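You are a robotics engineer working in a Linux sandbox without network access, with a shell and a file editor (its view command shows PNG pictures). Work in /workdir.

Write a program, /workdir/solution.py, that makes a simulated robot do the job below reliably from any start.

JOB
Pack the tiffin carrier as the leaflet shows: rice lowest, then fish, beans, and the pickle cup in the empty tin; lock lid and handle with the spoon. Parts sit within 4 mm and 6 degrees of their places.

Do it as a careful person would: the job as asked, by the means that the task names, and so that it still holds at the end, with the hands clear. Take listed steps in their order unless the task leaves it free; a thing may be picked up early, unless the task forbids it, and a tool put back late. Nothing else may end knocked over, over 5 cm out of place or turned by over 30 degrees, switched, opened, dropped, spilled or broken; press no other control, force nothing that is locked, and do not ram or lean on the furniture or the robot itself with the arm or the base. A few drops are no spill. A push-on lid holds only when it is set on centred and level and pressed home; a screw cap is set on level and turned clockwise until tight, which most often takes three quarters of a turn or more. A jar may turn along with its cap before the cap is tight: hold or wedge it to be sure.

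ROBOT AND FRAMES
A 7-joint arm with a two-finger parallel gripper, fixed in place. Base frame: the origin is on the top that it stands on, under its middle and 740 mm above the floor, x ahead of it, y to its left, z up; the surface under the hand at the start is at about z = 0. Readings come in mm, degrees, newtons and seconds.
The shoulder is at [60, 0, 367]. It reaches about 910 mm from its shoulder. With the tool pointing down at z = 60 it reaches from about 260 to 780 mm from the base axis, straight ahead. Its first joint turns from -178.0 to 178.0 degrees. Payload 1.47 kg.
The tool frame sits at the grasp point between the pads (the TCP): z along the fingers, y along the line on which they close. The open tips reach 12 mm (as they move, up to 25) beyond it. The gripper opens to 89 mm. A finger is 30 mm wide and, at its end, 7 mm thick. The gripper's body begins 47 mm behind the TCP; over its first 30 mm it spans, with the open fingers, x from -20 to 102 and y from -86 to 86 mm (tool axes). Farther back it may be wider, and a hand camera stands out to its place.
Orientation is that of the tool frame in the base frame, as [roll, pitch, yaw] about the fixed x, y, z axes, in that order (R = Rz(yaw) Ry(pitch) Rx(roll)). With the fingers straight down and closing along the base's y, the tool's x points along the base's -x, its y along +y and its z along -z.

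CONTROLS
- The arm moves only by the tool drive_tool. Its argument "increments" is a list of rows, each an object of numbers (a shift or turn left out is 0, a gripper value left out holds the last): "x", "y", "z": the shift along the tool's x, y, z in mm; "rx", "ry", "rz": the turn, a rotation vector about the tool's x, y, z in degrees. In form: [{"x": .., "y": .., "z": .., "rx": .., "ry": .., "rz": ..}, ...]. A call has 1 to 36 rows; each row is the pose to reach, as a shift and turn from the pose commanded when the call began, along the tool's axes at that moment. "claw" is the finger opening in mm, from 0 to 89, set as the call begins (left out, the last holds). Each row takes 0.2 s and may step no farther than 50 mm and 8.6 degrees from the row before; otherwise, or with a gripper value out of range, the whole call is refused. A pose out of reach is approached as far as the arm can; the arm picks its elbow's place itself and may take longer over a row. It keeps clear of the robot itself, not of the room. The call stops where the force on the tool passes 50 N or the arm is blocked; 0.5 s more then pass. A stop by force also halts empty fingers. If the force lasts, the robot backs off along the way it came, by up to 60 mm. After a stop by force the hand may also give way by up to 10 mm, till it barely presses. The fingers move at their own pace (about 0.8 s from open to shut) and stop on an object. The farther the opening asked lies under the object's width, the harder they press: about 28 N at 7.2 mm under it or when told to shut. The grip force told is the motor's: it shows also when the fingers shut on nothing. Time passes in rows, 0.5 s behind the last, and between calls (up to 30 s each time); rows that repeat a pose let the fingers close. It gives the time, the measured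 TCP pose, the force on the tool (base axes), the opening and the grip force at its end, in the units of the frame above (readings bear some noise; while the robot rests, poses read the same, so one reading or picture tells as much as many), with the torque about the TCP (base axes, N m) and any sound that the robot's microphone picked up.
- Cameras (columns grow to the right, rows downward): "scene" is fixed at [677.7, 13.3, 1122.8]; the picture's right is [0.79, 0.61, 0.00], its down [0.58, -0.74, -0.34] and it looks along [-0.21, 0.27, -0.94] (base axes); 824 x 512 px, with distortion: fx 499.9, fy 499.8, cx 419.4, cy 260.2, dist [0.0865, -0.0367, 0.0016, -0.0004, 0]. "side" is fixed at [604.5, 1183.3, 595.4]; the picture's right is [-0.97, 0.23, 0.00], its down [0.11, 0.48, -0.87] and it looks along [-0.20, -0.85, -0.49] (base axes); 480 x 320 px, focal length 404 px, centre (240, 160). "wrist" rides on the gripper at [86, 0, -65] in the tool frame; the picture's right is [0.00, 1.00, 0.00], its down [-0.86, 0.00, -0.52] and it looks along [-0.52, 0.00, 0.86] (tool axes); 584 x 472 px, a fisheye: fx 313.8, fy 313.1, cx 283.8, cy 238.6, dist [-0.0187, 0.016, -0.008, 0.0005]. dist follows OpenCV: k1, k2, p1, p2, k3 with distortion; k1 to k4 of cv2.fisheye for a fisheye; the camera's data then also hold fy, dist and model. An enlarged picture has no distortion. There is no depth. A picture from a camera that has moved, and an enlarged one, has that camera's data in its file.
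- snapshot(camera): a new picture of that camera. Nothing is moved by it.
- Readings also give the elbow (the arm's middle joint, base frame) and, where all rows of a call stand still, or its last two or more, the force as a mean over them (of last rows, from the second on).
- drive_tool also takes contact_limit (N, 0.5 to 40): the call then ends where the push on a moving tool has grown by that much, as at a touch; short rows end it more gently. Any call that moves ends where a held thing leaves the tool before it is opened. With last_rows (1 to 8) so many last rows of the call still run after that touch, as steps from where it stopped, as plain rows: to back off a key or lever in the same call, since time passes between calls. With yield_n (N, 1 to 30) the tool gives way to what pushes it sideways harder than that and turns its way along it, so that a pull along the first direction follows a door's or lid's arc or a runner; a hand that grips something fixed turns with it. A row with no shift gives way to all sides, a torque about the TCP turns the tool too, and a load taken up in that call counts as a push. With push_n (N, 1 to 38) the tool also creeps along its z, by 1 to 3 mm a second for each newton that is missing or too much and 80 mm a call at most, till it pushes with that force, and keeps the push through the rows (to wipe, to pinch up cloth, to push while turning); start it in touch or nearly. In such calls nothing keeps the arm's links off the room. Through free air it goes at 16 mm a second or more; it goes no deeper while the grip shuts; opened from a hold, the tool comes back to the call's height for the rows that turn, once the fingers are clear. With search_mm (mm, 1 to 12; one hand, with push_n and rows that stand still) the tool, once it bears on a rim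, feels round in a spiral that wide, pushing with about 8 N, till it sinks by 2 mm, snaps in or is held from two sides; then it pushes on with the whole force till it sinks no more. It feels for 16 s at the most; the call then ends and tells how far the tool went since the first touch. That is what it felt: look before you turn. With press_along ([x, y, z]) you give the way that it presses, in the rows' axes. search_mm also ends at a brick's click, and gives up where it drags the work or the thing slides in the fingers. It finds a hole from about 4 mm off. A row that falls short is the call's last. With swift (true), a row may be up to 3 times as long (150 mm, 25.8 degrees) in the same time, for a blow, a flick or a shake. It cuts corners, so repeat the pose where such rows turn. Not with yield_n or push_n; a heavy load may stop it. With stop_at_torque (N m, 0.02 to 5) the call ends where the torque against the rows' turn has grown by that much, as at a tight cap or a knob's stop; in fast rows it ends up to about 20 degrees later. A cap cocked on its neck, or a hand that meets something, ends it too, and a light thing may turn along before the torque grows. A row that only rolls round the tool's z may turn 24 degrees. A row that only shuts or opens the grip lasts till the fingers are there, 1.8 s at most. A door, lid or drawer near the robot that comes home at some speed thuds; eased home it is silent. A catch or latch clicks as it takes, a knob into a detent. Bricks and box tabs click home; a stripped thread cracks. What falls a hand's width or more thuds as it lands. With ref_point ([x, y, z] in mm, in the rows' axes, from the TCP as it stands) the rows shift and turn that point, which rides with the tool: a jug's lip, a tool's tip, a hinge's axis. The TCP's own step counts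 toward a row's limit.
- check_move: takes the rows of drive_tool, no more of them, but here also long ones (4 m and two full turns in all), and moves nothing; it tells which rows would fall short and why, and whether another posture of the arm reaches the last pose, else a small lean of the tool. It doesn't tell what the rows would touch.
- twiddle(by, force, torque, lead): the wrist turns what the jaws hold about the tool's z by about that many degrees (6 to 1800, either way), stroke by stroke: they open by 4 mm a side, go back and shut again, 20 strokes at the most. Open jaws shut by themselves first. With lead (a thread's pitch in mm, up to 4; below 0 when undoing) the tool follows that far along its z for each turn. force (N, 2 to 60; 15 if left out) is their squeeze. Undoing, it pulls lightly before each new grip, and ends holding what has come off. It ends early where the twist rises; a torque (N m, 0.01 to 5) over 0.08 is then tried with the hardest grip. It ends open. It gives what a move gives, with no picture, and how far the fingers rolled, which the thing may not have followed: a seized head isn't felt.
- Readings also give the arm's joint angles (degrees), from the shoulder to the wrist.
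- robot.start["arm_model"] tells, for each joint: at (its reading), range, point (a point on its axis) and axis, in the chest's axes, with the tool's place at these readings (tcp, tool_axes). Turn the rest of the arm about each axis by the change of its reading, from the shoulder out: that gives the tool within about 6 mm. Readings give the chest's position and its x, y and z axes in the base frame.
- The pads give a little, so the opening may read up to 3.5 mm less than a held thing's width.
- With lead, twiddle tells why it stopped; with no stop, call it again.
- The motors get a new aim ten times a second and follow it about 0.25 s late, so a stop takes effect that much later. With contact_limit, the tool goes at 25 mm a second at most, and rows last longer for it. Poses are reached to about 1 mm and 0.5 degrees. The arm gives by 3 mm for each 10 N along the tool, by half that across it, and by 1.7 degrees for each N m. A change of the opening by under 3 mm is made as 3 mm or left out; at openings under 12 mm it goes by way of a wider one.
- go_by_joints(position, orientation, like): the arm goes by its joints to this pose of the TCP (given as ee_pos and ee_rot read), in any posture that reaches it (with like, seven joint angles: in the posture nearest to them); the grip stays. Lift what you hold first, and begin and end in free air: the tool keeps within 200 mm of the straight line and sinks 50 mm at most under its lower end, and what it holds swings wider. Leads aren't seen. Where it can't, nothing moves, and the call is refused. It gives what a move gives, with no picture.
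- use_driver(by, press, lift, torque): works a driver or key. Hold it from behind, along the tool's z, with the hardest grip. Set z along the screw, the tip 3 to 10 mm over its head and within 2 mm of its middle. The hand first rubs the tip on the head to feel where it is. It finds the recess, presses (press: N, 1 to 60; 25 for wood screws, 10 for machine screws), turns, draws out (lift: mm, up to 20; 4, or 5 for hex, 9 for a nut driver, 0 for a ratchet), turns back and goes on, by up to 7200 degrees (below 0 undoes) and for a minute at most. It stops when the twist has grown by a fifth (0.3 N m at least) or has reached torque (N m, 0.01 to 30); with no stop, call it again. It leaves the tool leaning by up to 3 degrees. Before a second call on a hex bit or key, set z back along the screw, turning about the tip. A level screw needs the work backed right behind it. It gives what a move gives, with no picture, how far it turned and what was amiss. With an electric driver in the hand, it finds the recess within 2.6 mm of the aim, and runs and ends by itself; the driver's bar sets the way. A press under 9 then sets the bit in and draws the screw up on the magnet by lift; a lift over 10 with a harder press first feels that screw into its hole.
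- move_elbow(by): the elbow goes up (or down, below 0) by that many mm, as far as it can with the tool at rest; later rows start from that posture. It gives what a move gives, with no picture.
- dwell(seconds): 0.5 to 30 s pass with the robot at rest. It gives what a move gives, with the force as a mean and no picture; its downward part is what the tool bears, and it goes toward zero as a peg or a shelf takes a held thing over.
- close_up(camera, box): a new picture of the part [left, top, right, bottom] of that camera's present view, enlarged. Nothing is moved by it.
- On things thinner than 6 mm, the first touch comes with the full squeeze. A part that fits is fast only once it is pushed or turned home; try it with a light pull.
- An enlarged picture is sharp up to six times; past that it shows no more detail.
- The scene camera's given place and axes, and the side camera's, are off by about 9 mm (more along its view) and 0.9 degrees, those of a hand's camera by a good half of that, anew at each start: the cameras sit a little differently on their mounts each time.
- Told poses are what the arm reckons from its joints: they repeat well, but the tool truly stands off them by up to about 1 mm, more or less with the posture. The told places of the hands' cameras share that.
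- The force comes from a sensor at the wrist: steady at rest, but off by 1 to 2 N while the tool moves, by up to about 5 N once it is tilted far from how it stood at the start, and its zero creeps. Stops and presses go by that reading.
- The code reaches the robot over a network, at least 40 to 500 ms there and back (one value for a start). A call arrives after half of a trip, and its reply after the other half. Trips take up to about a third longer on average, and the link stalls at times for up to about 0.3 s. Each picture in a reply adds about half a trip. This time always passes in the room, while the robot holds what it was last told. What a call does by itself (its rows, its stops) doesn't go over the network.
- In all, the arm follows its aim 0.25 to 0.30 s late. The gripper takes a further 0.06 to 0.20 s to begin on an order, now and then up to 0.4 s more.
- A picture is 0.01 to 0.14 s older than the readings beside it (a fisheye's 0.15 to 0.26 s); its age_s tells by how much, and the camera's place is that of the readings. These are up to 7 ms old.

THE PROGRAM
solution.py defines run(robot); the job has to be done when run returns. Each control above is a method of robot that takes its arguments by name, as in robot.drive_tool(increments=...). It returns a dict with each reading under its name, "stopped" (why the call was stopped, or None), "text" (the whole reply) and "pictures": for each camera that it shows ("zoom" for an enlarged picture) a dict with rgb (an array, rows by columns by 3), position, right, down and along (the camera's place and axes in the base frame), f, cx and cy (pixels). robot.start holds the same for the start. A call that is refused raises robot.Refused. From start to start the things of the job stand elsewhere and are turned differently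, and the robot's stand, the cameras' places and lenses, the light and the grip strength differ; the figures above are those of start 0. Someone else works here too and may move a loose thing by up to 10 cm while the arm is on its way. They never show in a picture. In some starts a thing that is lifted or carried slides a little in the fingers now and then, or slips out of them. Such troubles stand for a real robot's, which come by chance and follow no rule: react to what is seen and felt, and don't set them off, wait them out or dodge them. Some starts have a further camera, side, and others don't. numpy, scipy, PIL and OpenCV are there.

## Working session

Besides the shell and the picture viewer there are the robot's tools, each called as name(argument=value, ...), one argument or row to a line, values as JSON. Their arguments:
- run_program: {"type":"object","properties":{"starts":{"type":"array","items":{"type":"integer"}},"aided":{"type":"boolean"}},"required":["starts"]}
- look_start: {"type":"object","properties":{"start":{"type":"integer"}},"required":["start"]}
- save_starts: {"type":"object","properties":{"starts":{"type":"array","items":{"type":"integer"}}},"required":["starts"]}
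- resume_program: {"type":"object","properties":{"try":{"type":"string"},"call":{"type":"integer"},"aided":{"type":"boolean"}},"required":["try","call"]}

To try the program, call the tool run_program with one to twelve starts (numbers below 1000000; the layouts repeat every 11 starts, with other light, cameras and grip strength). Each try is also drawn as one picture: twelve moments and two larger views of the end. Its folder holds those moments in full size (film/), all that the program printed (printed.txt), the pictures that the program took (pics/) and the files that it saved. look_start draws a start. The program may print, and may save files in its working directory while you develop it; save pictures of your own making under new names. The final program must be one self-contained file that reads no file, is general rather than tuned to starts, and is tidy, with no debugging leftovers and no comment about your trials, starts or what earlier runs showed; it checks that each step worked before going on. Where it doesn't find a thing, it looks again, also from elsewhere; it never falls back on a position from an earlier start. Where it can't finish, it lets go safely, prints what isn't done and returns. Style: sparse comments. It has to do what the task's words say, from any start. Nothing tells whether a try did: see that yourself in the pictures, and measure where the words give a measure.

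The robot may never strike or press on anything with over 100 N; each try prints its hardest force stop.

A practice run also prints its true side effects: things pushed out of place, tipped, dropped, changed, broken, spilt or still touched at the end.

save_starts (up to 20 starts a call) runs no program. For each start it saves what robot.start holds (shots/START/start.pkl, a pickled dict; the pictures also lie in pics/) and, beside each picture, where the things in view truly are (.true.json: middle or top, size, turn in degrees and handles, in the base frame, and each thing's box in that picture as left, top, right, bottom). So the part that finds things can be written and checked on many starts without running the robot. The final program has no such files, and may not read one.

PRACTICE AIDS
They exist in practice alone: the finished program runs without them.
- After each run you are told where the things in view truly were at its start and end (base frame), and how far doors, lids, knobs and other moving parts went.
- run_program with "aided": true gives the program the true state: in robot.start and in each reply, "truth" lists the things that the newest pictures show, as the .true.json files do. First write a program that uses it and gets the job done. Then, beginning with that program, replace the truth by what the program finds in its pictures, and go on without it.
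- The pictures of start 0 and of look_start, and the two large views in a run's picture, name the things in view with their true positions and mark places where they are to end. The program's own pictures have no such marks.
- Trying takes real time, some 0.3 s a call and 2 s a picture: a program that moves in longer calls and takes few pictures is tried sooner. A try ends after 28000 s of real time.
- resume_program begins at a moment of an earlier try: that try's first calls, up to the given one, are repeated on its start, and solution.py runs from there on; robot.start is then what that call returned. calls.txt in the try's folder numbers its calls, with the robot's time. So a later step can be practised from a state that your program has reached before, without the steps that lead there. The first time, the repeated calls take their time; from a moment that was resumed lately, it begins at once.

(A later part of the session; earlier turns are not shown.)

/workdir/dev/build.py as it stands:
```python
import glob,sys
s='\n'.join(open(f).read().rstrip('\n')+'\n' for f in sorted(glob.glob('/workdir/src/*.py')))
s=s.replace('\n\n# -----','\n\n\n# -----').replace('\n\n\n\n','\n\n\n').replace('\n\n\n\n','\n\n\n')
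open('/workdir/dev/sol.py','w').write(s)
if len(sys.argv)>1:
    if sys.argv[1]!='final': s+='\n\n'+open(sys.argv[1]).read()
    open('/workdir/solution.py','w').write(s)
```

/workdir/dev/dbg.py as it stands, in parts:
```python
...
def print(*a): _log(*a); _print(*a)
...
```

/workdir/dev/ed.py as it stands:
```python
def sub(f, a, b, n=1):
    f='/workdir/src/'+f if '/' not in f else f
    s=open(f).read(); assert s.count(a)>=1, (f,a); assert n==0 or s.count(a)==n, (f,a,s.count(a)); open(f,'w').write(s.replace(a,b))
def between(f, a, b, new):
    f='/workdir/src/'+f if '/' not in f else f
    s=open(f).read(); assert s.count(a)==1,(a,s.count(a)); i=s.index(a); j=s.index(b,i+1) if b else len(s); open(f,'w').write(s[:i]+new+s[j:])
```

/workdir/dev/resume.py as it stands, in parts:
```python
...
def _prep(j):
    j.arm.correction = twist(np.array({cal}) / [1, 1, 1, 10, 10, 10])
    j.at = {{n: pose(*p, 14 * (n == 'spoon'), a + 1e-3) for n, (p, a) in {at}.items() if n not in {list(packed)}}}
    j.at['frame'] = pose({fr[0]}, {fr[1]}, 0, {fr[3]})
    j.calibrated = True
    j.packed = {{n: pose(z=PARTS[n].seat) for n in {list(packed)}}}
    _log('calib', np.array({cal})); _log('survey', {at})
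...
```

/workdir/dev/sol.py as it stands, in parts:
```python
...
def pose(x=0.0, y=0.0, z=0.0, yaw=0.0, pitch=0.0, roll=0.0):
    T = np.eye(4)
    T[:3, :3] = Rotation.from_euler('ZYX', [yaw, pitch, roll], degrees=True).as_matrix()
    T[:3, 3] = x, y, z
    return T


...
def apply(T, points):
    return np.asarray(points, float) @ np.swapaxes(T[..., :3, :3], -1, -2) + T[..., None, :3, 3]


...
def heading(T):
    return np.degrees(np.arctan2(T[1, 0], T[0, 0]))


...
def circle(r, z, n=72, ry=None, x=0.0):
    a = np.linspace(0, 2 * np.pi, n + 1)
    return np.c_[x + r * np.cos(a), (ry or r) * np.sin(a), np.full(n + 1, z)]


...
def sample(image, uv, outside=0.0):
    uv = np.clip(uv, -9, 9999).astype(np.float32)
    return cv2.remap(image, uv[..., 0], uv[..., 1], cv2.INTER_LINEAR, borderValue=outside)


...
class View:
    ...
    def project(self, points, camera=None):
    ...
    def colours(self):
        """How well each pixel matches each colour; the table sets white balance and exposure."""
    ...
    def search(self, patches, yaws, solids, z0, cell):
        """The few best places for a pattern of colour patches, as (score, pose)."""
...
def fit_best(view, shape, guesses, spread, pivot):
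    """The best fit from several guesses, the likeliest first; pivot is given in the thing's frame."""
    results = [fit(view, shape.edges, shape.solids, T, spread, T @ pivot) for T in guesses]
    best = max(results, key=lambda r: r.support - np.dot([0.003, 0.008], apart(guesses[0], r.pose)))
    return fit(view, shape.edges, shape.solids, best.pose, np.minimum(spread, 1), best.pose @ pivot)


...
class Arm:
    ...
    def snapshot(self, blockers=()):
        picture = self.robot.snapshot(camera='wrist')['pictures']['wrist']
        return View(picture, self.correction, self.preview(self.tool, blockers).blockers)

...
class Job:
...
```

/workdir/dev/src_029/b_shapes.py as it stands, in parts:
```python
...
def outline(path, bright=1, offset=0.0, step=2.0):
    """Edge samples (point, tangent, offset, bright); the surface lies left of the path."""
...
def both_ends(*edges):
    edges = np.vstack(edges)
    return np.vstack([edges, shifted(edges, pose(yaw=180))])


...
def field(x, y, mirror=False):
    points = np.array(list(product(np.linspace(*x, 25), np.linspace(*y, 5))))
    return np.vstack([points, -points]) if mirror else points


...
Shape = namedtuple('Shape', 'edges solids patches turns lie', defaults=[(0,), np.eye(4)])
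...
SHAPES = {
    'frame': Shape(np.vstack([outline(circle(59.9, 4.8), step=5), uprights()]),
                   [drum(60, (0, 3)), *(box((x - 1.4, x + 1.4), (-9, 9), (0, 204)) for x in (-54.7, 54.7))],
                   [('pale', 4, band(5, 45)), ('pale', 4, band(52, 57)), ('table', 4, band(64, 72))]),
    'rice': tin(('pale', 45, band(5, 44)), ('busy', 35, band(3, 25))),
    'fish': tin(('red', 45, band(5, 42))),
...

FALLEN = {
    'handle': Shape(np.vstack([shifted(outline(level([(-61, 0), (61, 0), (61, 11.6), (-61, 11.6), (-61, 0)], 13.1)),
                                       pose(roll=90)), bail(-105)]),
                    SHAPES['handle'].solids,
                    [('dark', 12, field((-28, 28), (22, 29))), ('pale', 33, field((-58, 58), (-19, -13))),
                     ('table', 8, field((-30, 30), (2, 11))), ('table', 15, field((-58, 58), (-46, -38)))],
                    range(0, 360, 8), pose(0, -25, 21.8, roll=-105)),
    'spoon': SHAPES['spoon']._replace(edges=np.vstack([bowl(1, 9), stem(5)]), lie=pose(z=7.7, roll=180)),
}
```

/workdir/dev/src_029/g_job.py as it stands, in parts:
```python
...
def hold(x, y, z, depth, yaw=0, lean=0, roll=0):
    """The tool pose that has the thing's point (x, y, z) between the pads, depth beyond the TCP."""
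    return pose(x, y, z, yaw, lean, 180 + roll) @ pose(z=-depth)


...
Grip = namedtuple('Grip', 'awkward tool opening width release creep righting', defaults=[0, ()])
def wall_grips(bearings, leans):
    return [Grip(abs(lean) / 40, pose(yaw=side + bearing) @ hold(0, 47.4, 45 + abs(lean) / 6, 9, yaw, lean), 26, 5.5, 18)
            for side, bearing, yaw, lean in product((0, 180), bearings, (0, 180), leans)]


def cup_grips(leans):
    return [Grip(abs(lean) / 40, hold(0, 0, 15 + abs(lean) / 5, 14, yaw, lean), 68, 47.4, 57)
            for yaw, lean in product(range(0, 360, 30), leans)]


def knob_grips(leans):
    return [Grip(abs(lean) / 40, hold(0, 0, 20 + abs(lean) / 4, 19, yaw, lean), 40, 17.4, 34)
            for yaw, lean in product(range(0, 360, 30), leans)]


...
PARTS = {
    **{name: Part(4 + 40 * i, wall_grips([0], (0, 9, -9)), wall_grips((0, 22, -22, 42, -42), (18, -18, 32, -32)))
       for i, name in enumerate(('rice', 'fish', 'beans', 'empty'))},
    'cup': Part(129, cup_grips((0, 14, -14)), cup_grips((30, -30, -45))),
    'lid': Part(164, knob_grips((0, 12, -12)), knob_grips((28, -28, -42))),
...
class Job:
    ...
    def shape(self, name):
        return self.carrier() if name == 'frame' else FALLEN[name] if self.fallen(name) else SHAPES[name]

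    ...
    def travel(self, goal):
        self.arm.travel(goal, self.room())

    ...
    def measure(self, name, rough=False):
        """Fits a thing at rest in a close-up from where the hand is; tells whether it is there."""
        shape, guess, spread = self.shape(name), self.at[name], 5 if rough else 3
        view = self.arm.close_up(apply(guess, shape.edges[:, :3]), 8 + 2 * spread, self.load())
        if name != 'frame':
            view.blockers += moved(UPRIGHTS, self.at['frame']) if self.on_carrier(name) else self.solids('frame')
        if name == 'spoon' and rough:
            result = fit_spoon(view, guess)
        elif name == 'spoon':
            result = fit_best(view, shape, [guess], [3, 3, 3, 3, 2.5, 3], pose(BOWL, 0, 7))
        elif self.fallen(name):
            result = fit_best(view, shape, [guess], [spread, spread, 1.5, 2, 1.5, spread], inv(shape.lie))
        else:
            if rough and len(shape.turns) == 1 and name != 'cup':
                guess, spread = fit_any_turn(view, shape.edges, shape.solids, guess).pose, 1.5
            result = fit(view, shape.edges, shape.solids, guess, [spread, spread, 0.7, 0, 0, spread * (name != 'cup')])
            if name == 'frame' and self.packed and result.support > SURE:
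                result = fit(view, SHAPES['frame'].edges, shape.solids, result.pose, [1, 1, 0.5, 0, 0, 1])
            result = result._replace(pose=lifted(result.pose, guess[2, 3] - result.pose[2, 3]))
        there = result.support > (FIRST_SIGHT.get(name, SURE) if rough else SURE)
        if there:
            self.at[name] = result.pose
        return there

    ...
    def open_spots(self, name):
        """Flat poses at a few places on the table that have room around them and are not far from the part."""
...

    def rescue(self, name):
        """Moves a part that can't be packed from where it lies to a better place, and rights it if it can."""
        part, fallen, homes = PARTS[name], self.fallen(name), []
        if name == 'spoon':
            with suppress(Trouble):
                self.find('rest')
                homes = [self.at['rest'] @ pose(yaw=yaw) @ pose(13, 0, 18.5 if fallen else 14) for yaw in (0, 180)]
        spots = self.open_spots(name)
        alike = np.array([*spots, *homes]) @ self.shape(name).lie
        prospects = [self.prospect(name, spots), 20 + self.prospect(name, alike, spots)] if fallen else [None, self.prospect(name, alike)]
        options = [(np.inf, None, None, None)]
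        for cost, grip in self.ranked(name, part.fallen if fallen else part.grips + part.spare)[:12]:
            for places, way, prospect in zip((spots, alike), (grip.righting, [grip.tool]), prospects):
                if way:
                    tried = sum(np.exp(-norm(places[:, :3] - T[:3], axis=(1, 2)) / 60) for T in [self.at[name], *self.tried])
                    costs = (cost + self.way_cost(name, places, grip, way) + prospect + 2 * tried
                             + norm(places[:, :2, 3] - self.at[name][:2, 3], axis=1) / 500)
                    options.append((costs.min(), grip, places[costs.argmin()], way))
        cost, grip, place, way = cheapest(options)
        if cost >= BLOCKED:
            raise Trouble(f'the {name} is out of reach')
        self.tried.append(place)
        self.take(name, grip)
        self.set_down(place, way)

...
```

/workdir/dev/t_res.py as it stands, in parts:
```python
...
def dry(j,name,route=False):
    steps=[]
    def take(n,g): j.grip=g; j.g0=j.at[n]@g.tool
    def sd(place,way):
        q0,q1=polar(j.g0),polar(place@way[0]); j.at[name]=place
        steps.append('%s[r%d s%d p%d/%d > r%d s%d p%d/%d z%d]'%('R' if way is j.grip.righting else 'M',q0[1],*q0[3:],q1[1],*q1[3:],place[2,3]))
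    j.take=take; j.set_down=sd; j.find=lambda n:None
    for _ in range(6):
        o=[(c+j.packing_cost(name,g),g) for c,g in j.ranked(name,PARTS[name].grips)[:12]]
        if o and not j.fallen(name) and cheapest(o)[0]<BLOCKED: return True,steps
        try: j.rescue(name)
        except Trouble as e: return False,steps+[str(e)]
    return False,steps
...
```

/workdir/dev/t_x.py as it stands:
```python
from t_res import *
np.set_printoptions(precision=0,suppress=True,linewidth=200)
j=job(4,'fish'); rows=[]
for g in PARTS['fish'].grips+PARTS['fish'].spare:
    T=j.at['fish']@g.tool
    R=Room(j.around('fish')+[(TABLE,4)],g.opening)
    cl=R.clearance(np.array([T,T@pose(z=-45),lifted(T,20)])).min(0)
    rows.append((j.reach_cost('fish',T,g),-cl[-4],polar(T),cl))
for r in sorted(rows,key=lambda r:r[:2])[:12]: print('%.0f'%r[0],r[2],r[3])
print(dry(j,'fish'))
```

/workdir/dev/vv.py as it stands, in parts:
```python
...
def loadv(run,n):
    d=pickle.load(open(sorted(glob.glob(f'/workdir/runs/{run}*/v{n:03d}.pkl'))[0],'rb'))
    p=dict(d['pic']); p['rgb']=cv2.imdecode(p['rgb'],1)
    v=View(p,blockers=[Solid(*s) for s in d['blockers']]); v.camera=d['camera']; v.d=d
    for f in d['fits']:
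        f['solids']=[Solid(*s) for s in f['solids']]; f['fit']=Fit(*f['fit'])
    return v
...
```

View /workdir/pics/o.png

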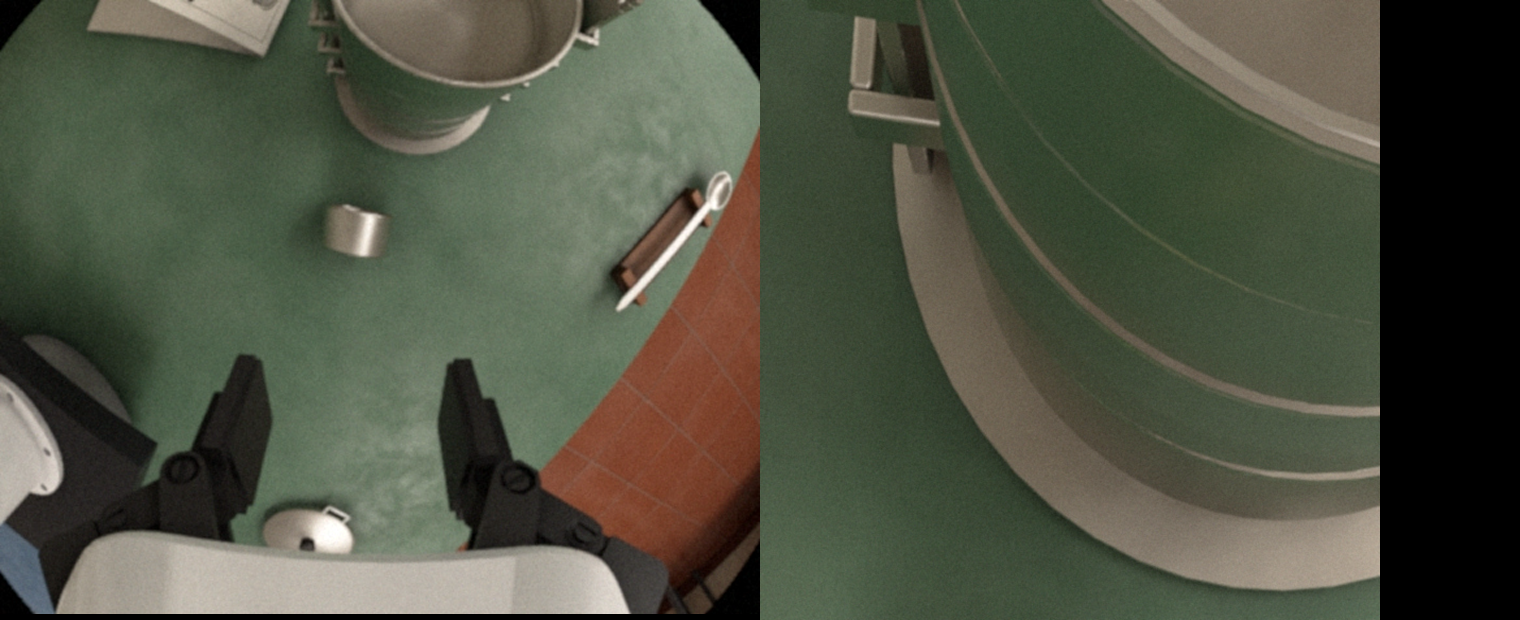

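```bash
cd /workdir; python3 - <<'E'
import sys; sys.path.insert(0,'dev')
from ed import *
sub('b_shapes.py',"""FALLEN = {
""","""FALLEN = {
    'cup': Shape(np.vstack([outline(circle(23.7, 0, 36), 0), outline(circle(23.7, 29, 36), 0),
                            both_ends(outline([(0, 23.7, 0), (0, 23.7, 29)], 0, step=1))]),
                 SHAPES['cup'].solids,
                 [('pale', 45, field((-10, 10), (-14, 14))), ('table', 35, field((24, 30), (-20, 20), True)),
                  ('table', 24, field((-14, 14), (32, 38), True))],
                 range(0, 180, 15), pose(-14.5, 0, 24, pitch=90)),
""")
sub('g_job.py',"""def knob_grips(leans):""","""def cup_turners():
    tools = [hold(0, 0, 15 + lean / 5, 14, 0, -lean) @ pose(yaw=yaw) for lean, yaw in product((45, 30, 60, 75), (0, 180))]
    return [Grip(0, tool, 68, 47.4, 64, 0, [tool]) for tool in tools]


def knob_grips(leans):""")
sub('g_job.py',"cup_grips((30, -30, -45))),","cup_grips((30, -30, -45)), cup_turners()),")
sub('g_job.py',"wall_grips((0, 22, -22, 42, -42), (18, -18, 32, -32)))","wall_grips((0, 25, -25, 50, -50), (18, -18, 30, -30, 40, -40)))")
sub('g_job.py',"""            result = fit_best(view, shape, [guess], [spread, spread, 1.5, 2, 1.5, spread], inv(shape.lie))
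""","""            turns = (0, 12, -12, 24, -24) if rough else (0,)
            result = fit_best(view, shape, [guess @ inv(shape.lie) @ pose(yaw=turn) @ shape.lie for turn in turns],
                              [spread, spread, 1.5, 2, 1.5, spread], inv(shape.lie))
""")
sub('g_job.py',"""    def rescue(self, name):""","""    def find_mouth(self):
        \"\"\"Looks at one end of the fallen cup to learn whether it is the open one.\"\"\"
        lie, room = FALLEN['cup'].lie, self.room()
        middle = self.at['cup'] @ inv(lie)
        tools = [middle @ pose(yaw=yaw) @ hold(0, 0, 130, 0, 0, lean) for yaw, lean in product((0, 180), (0, 20))]
        self.travel(min(tools, key=room.cost))
        near_end = pose(*middle[:3, 3], heading(self.arm.tool))
        view = self.arm.snapshot()
        red = sample(view.colours['red'], view.project(apply(near_end @ lie, circle(6, 26)))[None]).mean()
        self.at['cup'] = near_end @ pose(yaw=180 * (red < 0.3)) @ lie

    def rescue(self, name):""")
sub('g_job.py',"""        spots = self.open_spots(name)
""","""        if name == 'cup' and fallen:
            self.find_mouth()
        spots = self.open_spots(name)
""")
sub('/workdir/dev/t_res.py','j.find=lambda n:None','j.find=lambda n:None; j.find_mouth=lambda:None')
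E
python3 dev/build.py; cd dev; python3 t_x.py | (head -4; tail -1); python3 t_res.py cupF 44 v | cut -c1-150 | tail -16; cat > t_y.py <<'E'
from vv import *
for n in (72,73,74,78,79,81,82,84,85):
    v=loadv('016_start8',n); sh=FALLEN['cup']
    r=v.search(sh.patches,sh.turns,[],0,4)
    print(n,v.picture.get('model'),[('%.2f'%s,T[:2,3].round().tolist(),round(heading(T))) for s,T in r[:3]])
E
python3 t_y.py
```

```text
1 [-37. 798.  59.  36. -40.  -0.] [286.  68. 253.  37. 199. 399.  92. 201. 212. 218.  33.  14. 456. 489.  14.]
2 [ -37.  798.   59. -144.   40.   -0.] [286.  68. 253.  37. 199. 399.  24. 195. 212. 218.  33.  14. 456. 489.  14.]
2 [-41. 796.  59. -40. -40.  -0.] [289.   3. 223.  68. 209. 370.  79. 252. 258. 236.  33.  11. 461. 490.  19.]
52 [-37. 799.  58.  36. -30.  -0.] [299.  67. 252.  42. 217. 396. 117. 234. 239. 217.  31.  -3. 478. 492.  52.]
7 cup [295. 247.] r 341.0 df 78.0 True M[r314 s-138 p14/0 > r278 s-9 p14/0 z24] R[r279 s-9 p30/0 > r558 s81 p-59/0 z0]
8 cup [391. -74.] r 340.0 df 119.0 False the cup is out of reach
9 cup [ 396. -108.] r 353.0 df 159.0 True M[r332 s124 p14/0 > r338 s18 p14/0 z23] R[r338 s18 p30/0 > r562 s101 p-59/0 z0]
10 cup [448. 136.] r 411.0 df 86.0 True R[r442 s-21 p29/0 > r534 s111 p-60/0 z0]
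0 cup [363. 145.] r 336.0 df 114.0 True M[r305 s-152 p14/0 > r398 s-14 p14/0 z23] R[r398 s-14 p30/0 > r559 s86 p-59/0 z0]
1 cup [321.  78.] r 272.0 df 156.0 False the cup is out of reach
2 cup [211. 128.] r 197.0 df 212.0 False the cup is out of reach
3 cup [325. 149.] r 304.0 df 116.0 False the cup is out of reach
4 cup [ 589. -229.] r 577.0 df 101.0 True M[r607 s21 p14/0 > r362 s47 p14/0 z24] M[r362 s47 p14/0 > r428 s14 p14/0 z24] M[r428 s14 p29/0 > r398 s-14 p
5 cup [443. 144.] r 409.0 df 147.0 True R[r410 s-85 p29/0 > r561 s-96 p-60/0 z0]
6 cup [383. -16.] r 323.0 df 115.0 True R[r329 s-77 p30/0 > r619 s86 p-59/0 z0]
7 cup [328. 385.] r 469.0 df 117.0 False the cup is out of reach
8 cup [349. -21.] r 289.0 df 186.0 False the cup is out of reach
9 cup [ 428. -128.] r 389.0 df 174.0 True M[r372 s-61 p-14/0 > r265 s108 p-14/0 z24] R[r265 s-70 p29/0 > r590 s91 p-59/0 z0]
10 cup [378.  59.] r 324.0 df 112.0 False the cup is out of reach
cupF 25 / 44 [ 0 34  7  0  3] 70s
72 fisheye [('0.95', [366.0, -180.0], 30), ('0.51', [470.0, -212.0], 75), ('0.43', [82.0, -344.0], 60)]
73 radial [('0.60', [586.0, -428.0], 135), ('0.49', [474.0, -216.0], 90), ('0.41', [518.0, -172.0], 0)]
74 fisheye [('0.94', [362.0, -180.0], 45), ('0.59', [450.0, -192.0], 75), ('0.53', [442.0, -36.0], 60)]
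78 fisheye [('0.95', [366.0, -180.0], 30), ('0.53', [462.0, -208.0], 75), ('0.43', [86.0, -344.0], 60)]
79 radial [('0.62', [594.0, -428.0], 15), ('0.49', [478.0, -216.0], 90), ('0.41', [526.0, -176.0], 0)]
81 fisheye [('0.55', [534.0, -152.0], 150), ('0.42', [462.0, -384.0], 135), ('0.39', [314.0, -264.0], 75)]
82 radial [('0.95', [362.0, -184.0], 15), ('0.63', [594.0, -428.0], 15), ('0.59', [462.0, -212.0], 75)]
84 fisheye [('0.60', [450.0, -220.0], 75), ('0.58', [582.0, -428.0], 30), ('0.41', [518.0, -68.0], 45)]
85 radial [('0.95', [362.0, -184.0], 15), ('0.63', [594.0, -428.0], 15), ('0.57', [474.0, -216.0], 90)]
```

```bash
cd /workdir; python3 - <<'E'
import sys; sys.path.insert(0,'dev')
from ed import *
between('g_job.py','def cup_turners():','def knob_grips','''def cup_turners():
    """Grips across a cup that lies on its side; only from its open end can it be stood up."""
    tools = [(lean, hold(0, 0, np.interp(lean, (50, 110), (25, 12)), 14, roll, -lean) @ pose(yaw=yaw))
             for lean, roll, yaw in product((35, 50, 65, 90, 120), (0, 18, -18), (0, 180))]
    return [Grip(0, tool, 60, 47.4, 60, 0, [tool] * (lean < 70)) for lean, tool in tools]


''')
E
python3 dev/build.py; cd dev;  python3 t_res.py cupF 44 v | cut -c1-150 | grep -v 'True R\[[^]]*\]$' | tail -36
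```

```text
1 cup [385. 117.] r 345.0 df 148.0 False the cup is out of reach
4 cup [ 520. -122.] r 476.0 df 123.0 True M[r480 s106 p0/0 > r410 s-90 p0/0 z24] R[r410 s87 p39/0 > r530 s-91 p-50/0 z0]
6 cup [ 448. -104.] r 401.0 df 165.0 True M[r394 s-67 p0/0 > r260 s100 p0/0 z24] R[r264 s-75 p39/0 > r617 s-75 p-50/0 z0]
0 cup [368. 346.] r 463.0 df 91.0 False the cup is out of reach
2 cup [477.  22.] r 418.0 df 123.0 True M[r426 s72 p0/17 > r382 s5 p0/17 z23] R[r399 s4 p39/0 > r588 s81 p-50/0 z0]
4 cup [ 299. -225.] r 328.0 df 191.0 True M[r312 s16 p0/0 > r318 s-5 p0/0 z23] M[r329 s-4 p29/0 > r419 s4 p29/0 z23] M[r408 s5 p0/0 > r470 s100 p0/0 z
5 cup [456.  94.] r 407.0 df 196.0 True M[r395 s46 p0/0 > r260 s95 p0/0 z24] R[r262 s-80 p39/0 > r559 s86 p-50/0 z0]
8 cup [403. -55.] r 348.0 df 124.0 False the cup is out of reach
0 cup [329. 163.] r 314.0 df 96.0 False the cup is out of reach
1 cup [307.  58.] r 253.0 df 156.0 False the cup is out of reach
2 cup [293. 164.] r 285.0 df 133.0 True M[r300 s3 p0/-18 > r293 s-30 p0/-18 z23] R[r307 s-28 p39/0 > r588 s81 p-50/0 z0]
4 cup [ 654. -327.] r 678.0 df 186.0 True M[r663 s29 p0/0 > r350 s-90 p0/0 z23] M[r350 s89 p0/0 > r411 s14 p0/0 z24] M[r428 s14 p39/0 > r398 s-14 p39/
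5 cup [449. 383.] r 546.0 df 155.0 True M[r543 s58 p29/0 > r558 s99 p29/0 z23] R[r563 s-78 p39/0 > r532 s106 p-50/0 z0]
6 cup [478. -99.] r 430.0 df 160.0 True M[r432 s-115 p0/18 > r354 s95 p0/18 z23] R[r352 s-81 p39/0 > r617 s-75 p-50/0 z0]
7 cup [295. 247.] r 341.0 df 78.0 False the cup is out of reach
8 cup [391. -74.] r 340.0 df 119.0 False the cup is out of reach
9 cup [ 396. -108.] r 353.0 df 159.0 True M[r342 s-53 p0/0 > r320 s-100 p0/0 z24] R[r323 s76 p39/0 > r561 s101 p-50/0 z0]
0 cup [363. 145.] r 336.0 df 114.0 True M[r322 s27 p0/18 > r384 s105 p0/18 z24] R[r385 s-72 p39/0 > r561 s-96 p-50/0 z0]
1 cup [321.  78.] r 272.0 df 156.0 False the cup is out of reach
2 cup [211. 128.] r 197.0 df 212.0 True M[r209 s59 p0/17 > r292 s10 p0/17 z24] R[r302 s9 p24/0 > r587 s81 p-65/0 z0]
3 cup [325. 149.] r 304.0 df 116.0 True M[r311 s119 p0/0 > r260 s110 p0/0 z24] R[r267 s-66 p39/0 > r588 s81 p-50/0 z0]
4 cup [ 589. -229.] r 577.0 df 101.0 True M[r590 s22 p0/-18 > r352 s-10 p0/-18 z23] M[r351 s-9 p0/0 > r411 s14 p0/0 z24] M[r428 s14 p39/0 > r398 s-14 
7 cup [328. 385.] r 469.0 df 117.0 True M[r464 s-33 p30/0 > r590 s-89 p29/0 z23] R[r590 s-92 p-54/0 > r507 s9 p35/0 z0]
8 cup [349. -21.] r 289.0 df 186.0 True M[r280 s-135 p0/-18 > r322 s-15 p0/-18 z24] R[r338 s-14 p39/0 > r617 s-75 p-50/0 z0]
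9 cup [ 428. -128.] r 389.0 df 174.0 True M[r377 s121 p0/-18 > r262 s-15 p0/-18 z23] R[r278 s-13 p39/0 > r561 s101 p-50/0 z0]
10 cup [378.  59.] r 324.0 df 112.0 False the cup is out of reach
cupF 35 / 44 [ 0 27 14  0  3] 106s
```

```bash
cd /workdir; cat > dev/ex10.py <<'E'
def _prep2(j):
    _prep(j); j.lost.add('cup'); j.at['cup'] = pose(385, -170)
Job.prepare = _prep2
_pk2 = Job.pack
Job.pack = lambda j, n: _pk2(j, n) if n == 'cup' else None
E
python3 dev/resume.py 016_start8 180 dev/ex10.py
```

```text
(no output)
```

resume_program(
  try="016_start8",
  call=180,
  aided=true,
)

```text
start 8: the program ran to its end; ended at 703 s after 88 calls; force stops 0; side effects: none; picture: runs/030_start8/film.png
truly, at the start (base frame, mm): carrier frame middle [481.0, -152.0, 106.0], turned -64.0 degrees; rice tin middle [264.0, -346.0, 23.0], turned 150.0 degrees; chilli fish tin middle [616.0, -299.0, 23.0], turned 179.0 degrees; bean tin middle [283.0, -178.0, 23.0], turned 10.0 degrees; empty tin middle [658.0, -127.0, 23.0], turned -15.0 degrees; pickle cup middle [97.0, -410.0, 15.0], turned -9.0 degrees; carrier lid middle [56.0, -308.0, 13.0], turned -3.0 degrees; carrying handle middle [808.0, -288.0, 30.0], turned 155.0 degrees; locking spoon middle [522.0, -415.0, 19.0], turned -12.0 degrees; leaflet middle [620.0, 97.0, 133.0], turned 13.0 degrees
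truly, at the end (base frame, mm): carrier frame middle [481.0, -152.0, 106.0], turned -64.0 degrees; rice tin middle [481.0, -152.0, 27.0], turned 116.0 degrees; chilli fish tin middle [481.0, -151.0, 67.0], turned 116.0 degrees; bean tin middle [482.0, -151.0, 107.0], turned -64.0 degrees; empty tin middle [481.0, -151.0, 147.0], turned -64.0 degrees; pickle cup middle [480.0, -151.0, 144.0], turned -3.0 degrees; carrier lid middle [56.0, -308.0, 13.0], turned -3.0 degrees; carrying handle middle [808.0, -288.0, 30.0], turned 155.0 degrees; locking spoon middle [522.0, -415.0, 19.0], turned -12.0 degrees; leaflet middle [620.0, 97.0, 133.0], turned 13.0 degrees
solution.py:1075: UserWarning: Gimbal lock detected. Setting third angle to zero since it is not possible to uniquely determine all angles.
  self.grab(name, grip)
solution.py:1162: UserWarning: Gimbal lock detected. Setting third angle to zero since it is not possible to uniquely determine all angles.
  self.set_down(place, way)
Trouble: the arm was stopped.
The carrier is packed and locked.
```

```bash
cd /workdir; W=180 dev/lg 030 | grep -v 'move_elbow' | head -50
```

```text
[183 0] calib [ 4.1 2.4 -15. -1.8 1.4 -9.3]
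[183 0] survey {'frame': ([481.0, -153.0], 116), 'spoon': ([524.0, -422.0], -12), 'cup': ([112.0, -402.0], 0), 'lid': ([62.0, -296.0], 0), 'rice': ([266.0, -332.0], 0), 'handle': (
[185 500] measure frame v1 0.63 [ 481.3 -152.5 -0.1 116. ] ([481.0, -152.0], 0.0, -64.0, 0)
[187 500] search v2 fisheye cup 0.95 lid 0.20 handle 0.77 spoon 0.71 rest 0.31 leaflet 0.06
[187 500] search v3 radial cup 0.60 lid 0.85 handle 0.85 spoon 0.94 rest 0.61 leaflet 0.19
[187 500] survey {'frame': ([481.0, -152.0], 116), 'cup': ([353.0, -187.0], 30)}
[190 519] search v4 fisheye cup 0.95
[191 519] measure cup v5 0.48 [ 345.4 -183.9 24.3 31.1 89. 9.6] ([359.0, -179.0], -5.0, 112.0, 90)
[194 528] take cup polar [ -31. 352.9 37.8 -127.2 0. -18. ] grip [-13.3 -4.3 16.3 18. 90. 0. ]
[197 534] measure cup v6 0.59 [ 346.8 -183.8 24.1 -172.1 88.4 166.1] ([359.0, -179.0], -5.0, 112.0, 90)
[203 546] set down cup [ 176.4 -230.1 24. 20. 90. 0. ] polar [ -59.8 264.6 37.3 -100.2 0. -18. ] w 47.6
[205 554] ! drive_tool touch row 12 [] [193.3, -229.2, 38.0] F [-0.3, 0.0, -0.4] w 47.6 q [-71. 20. 8. 153. -1. 25. 98.]
[205 554] let go cup [ 63. 308.3 24.6 -129.4 89.6 -33.7] F [-0.3 0. -0.4] w 47.6 q [-71. 20. 8. 153. -1. 25. 98.]
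[209 564] measure frame v7 0.62 [ 481.1 -152.6 -0.1 116.1] ([481.0, -152.0], 0.0, -64.0, 0)
[211 564] search v8 fisheye cup 0.54 lid 0.20 handle 0.76 spoon 0.72 rest 0.32 leaflet 0.06
[211 564] search v9 radial cup 0.96 lid 0.86 handle 0.85 spoon 0.94 rest 0.61 leaflet 0.19
[211 564] survey {'frame': ([481.0, -153.0], 116)}
[213 582] search v10 fisheye cup 0.93
[214 582] measure cup v11 0.45 [ 176.6 -230. 24.2 22.4 88.3 2.3] ([190.0, -225.0], -4.0, 110.0, 90)
[216 586] take cup polar [-55.6 264.2 35.4 75.8 40. -0. ] grip [-10.7 0. 34. 0. -50. 180. ]
[220 594] measure cup v12 0.76 [ 176.5 -230. 23.7 -152.5 87.5 -171.9] ([190.0, -225.0], -4.0, 110.0, 90)
[226 606] set down cup [ 621.9 -262. -0. -100. 0. 0. ] polar [-24. 617.3 34. -76. -50. -0. ] w 47.6
[230 617] ! drive_tool stopped in row 7: the held thing left the tool [] [586.1, -291.2, 69.1] F [-0.9, 0.0, -0.5] w 1.5 q [ -4. 46. -23. 105. -4. 23. 69.]
[230 617] Trouble: the arm was stopped.
[230 617] let go cup [-163.2 -36.1 34.3 159.3 30.3 -0.3] F [-0.9 0. -0.5] w 1.5 q [ -4. 46. -23. 105. -4. 23. 69.]
[234 627] measure frame v13 0.62 [ 481.3 -152.6 -0.4 116.1] ([481.0, -152.0], 0.0, -64.0, 0)
[236 627] search v14 fisheye cup 0.94 lid 0.20 handle 0.76 spoon 0.72 rest 0.31 leaflet 0.06
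[236 627] search v15 radial cup 0.94 lid 0.86 handle 0.84 spoon 0.94 rest 0.61 leaflet 0.22
[236 627] survey {'frame': ([481.0, -153.0], 116), 'cup': ([514.0, -264.0], 0)}
[238 643] search v16 fisheye cup 0.94
[239 643] measure cup v17 0.74 [ 513.7 -263.5 0.3 0. ] ([514.0, -264.0], 0.0, 1.0, 0)
[239 643] take cup polar [-30.3 527.6 31.4 -29.7 14. -0. ] grip [ 1.7 -2.9 31.4 -60. 14. 180. ]
[243 653] measure cup v18 0.65 [ 514.3 -263.3 0.4 0. ] ([514.0, -264.0], 0.0, 1.0, 0)
[250 665] grasp cup v19 0.66 d=1.1 off [ 0.9 -0.5 -0.1 -0.3 -0.4 0.1] at [ 514.8 -263.6 20. -0.1 0.4 -0. ] ([514.0, -263.0], 20.0, 1.0, 0) F [-0.3 0.4 -1.1] w 47.6
[252 673] measure frame v20 0.62 [ 480.9 -151.4 -0.1 116.1] ([481.0, -152.0], 0.0, -64.0, 0)
[253 673] grasp cup v21 0.64 d=2.3 off [ 1.3 -0.2 0.4 0.1 3.5 -0. ] at [ 472.8 -135. 266.3 -4. -2.2 -3.1] ([471.0, -132.0], 267.0, -3.0, 0) F [-0.2 0.2 -1.5] w 47.6
[257 680] grasp cup v22 0.65 d=0.2 off [ 1.3 -0.5 0.4 0.1 3.4 -0. ] at [ 481.7 -151.8 221.6 -3.8 -0.1 0.1] ([480.0, -150.0], 220.0, -3.0, 4) F [-0.2 0.4 -1.4] w 47.6
[263 695] ! drive_tool touch row 7 [] [481.8, -154.4, 161.7] F [-0.5, 0.7, -0.1] w 47.6 q [ -8. 21. -18. 119. 20. 57. 25.]
[263 695] let go cup [ -0.8 -0.1 129.6 -119.9 -0.1 0.1] F [-0.5 0.7 -0.1] w 47.6 q [ -8. 21. -18. 119. 20. 57. 25.]
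[267 702] measure frame v23 0.57 [ 481.1 -151.5 0.3 115.9] ([481.0, -152.0], 0.0, -64.0, 0)
[268 702] seat v24 0.66 [-1.1 -0.8 0. 0.1 -0.1 -0. ]
[268 702] The carrier is packed and locked.
[268 702] real time 530
```

```bash
cd /workdir; ls; wc -l src/*; ls runs | tail -20
```

```text
dev
pics
runs
shots
solution.py
src
start0
  106 src/a_geom.py
  135 src/b_shapes.py
  115 src/c_view.py
  109 src/d_fit.py
  164 src/e_plan.py
  103 src/f_arm.py
  675 src/g_job.py
 1407 total
021_start17
022_start17
023_start12
024_start0
025_start12
026_start17
027_start17
028_start16
029_start51
029_start52
029_start53
029_start54
029_start55
029_start56
029_start57
029_start58
029_start59
029_start60
029_start61
030_start8
```

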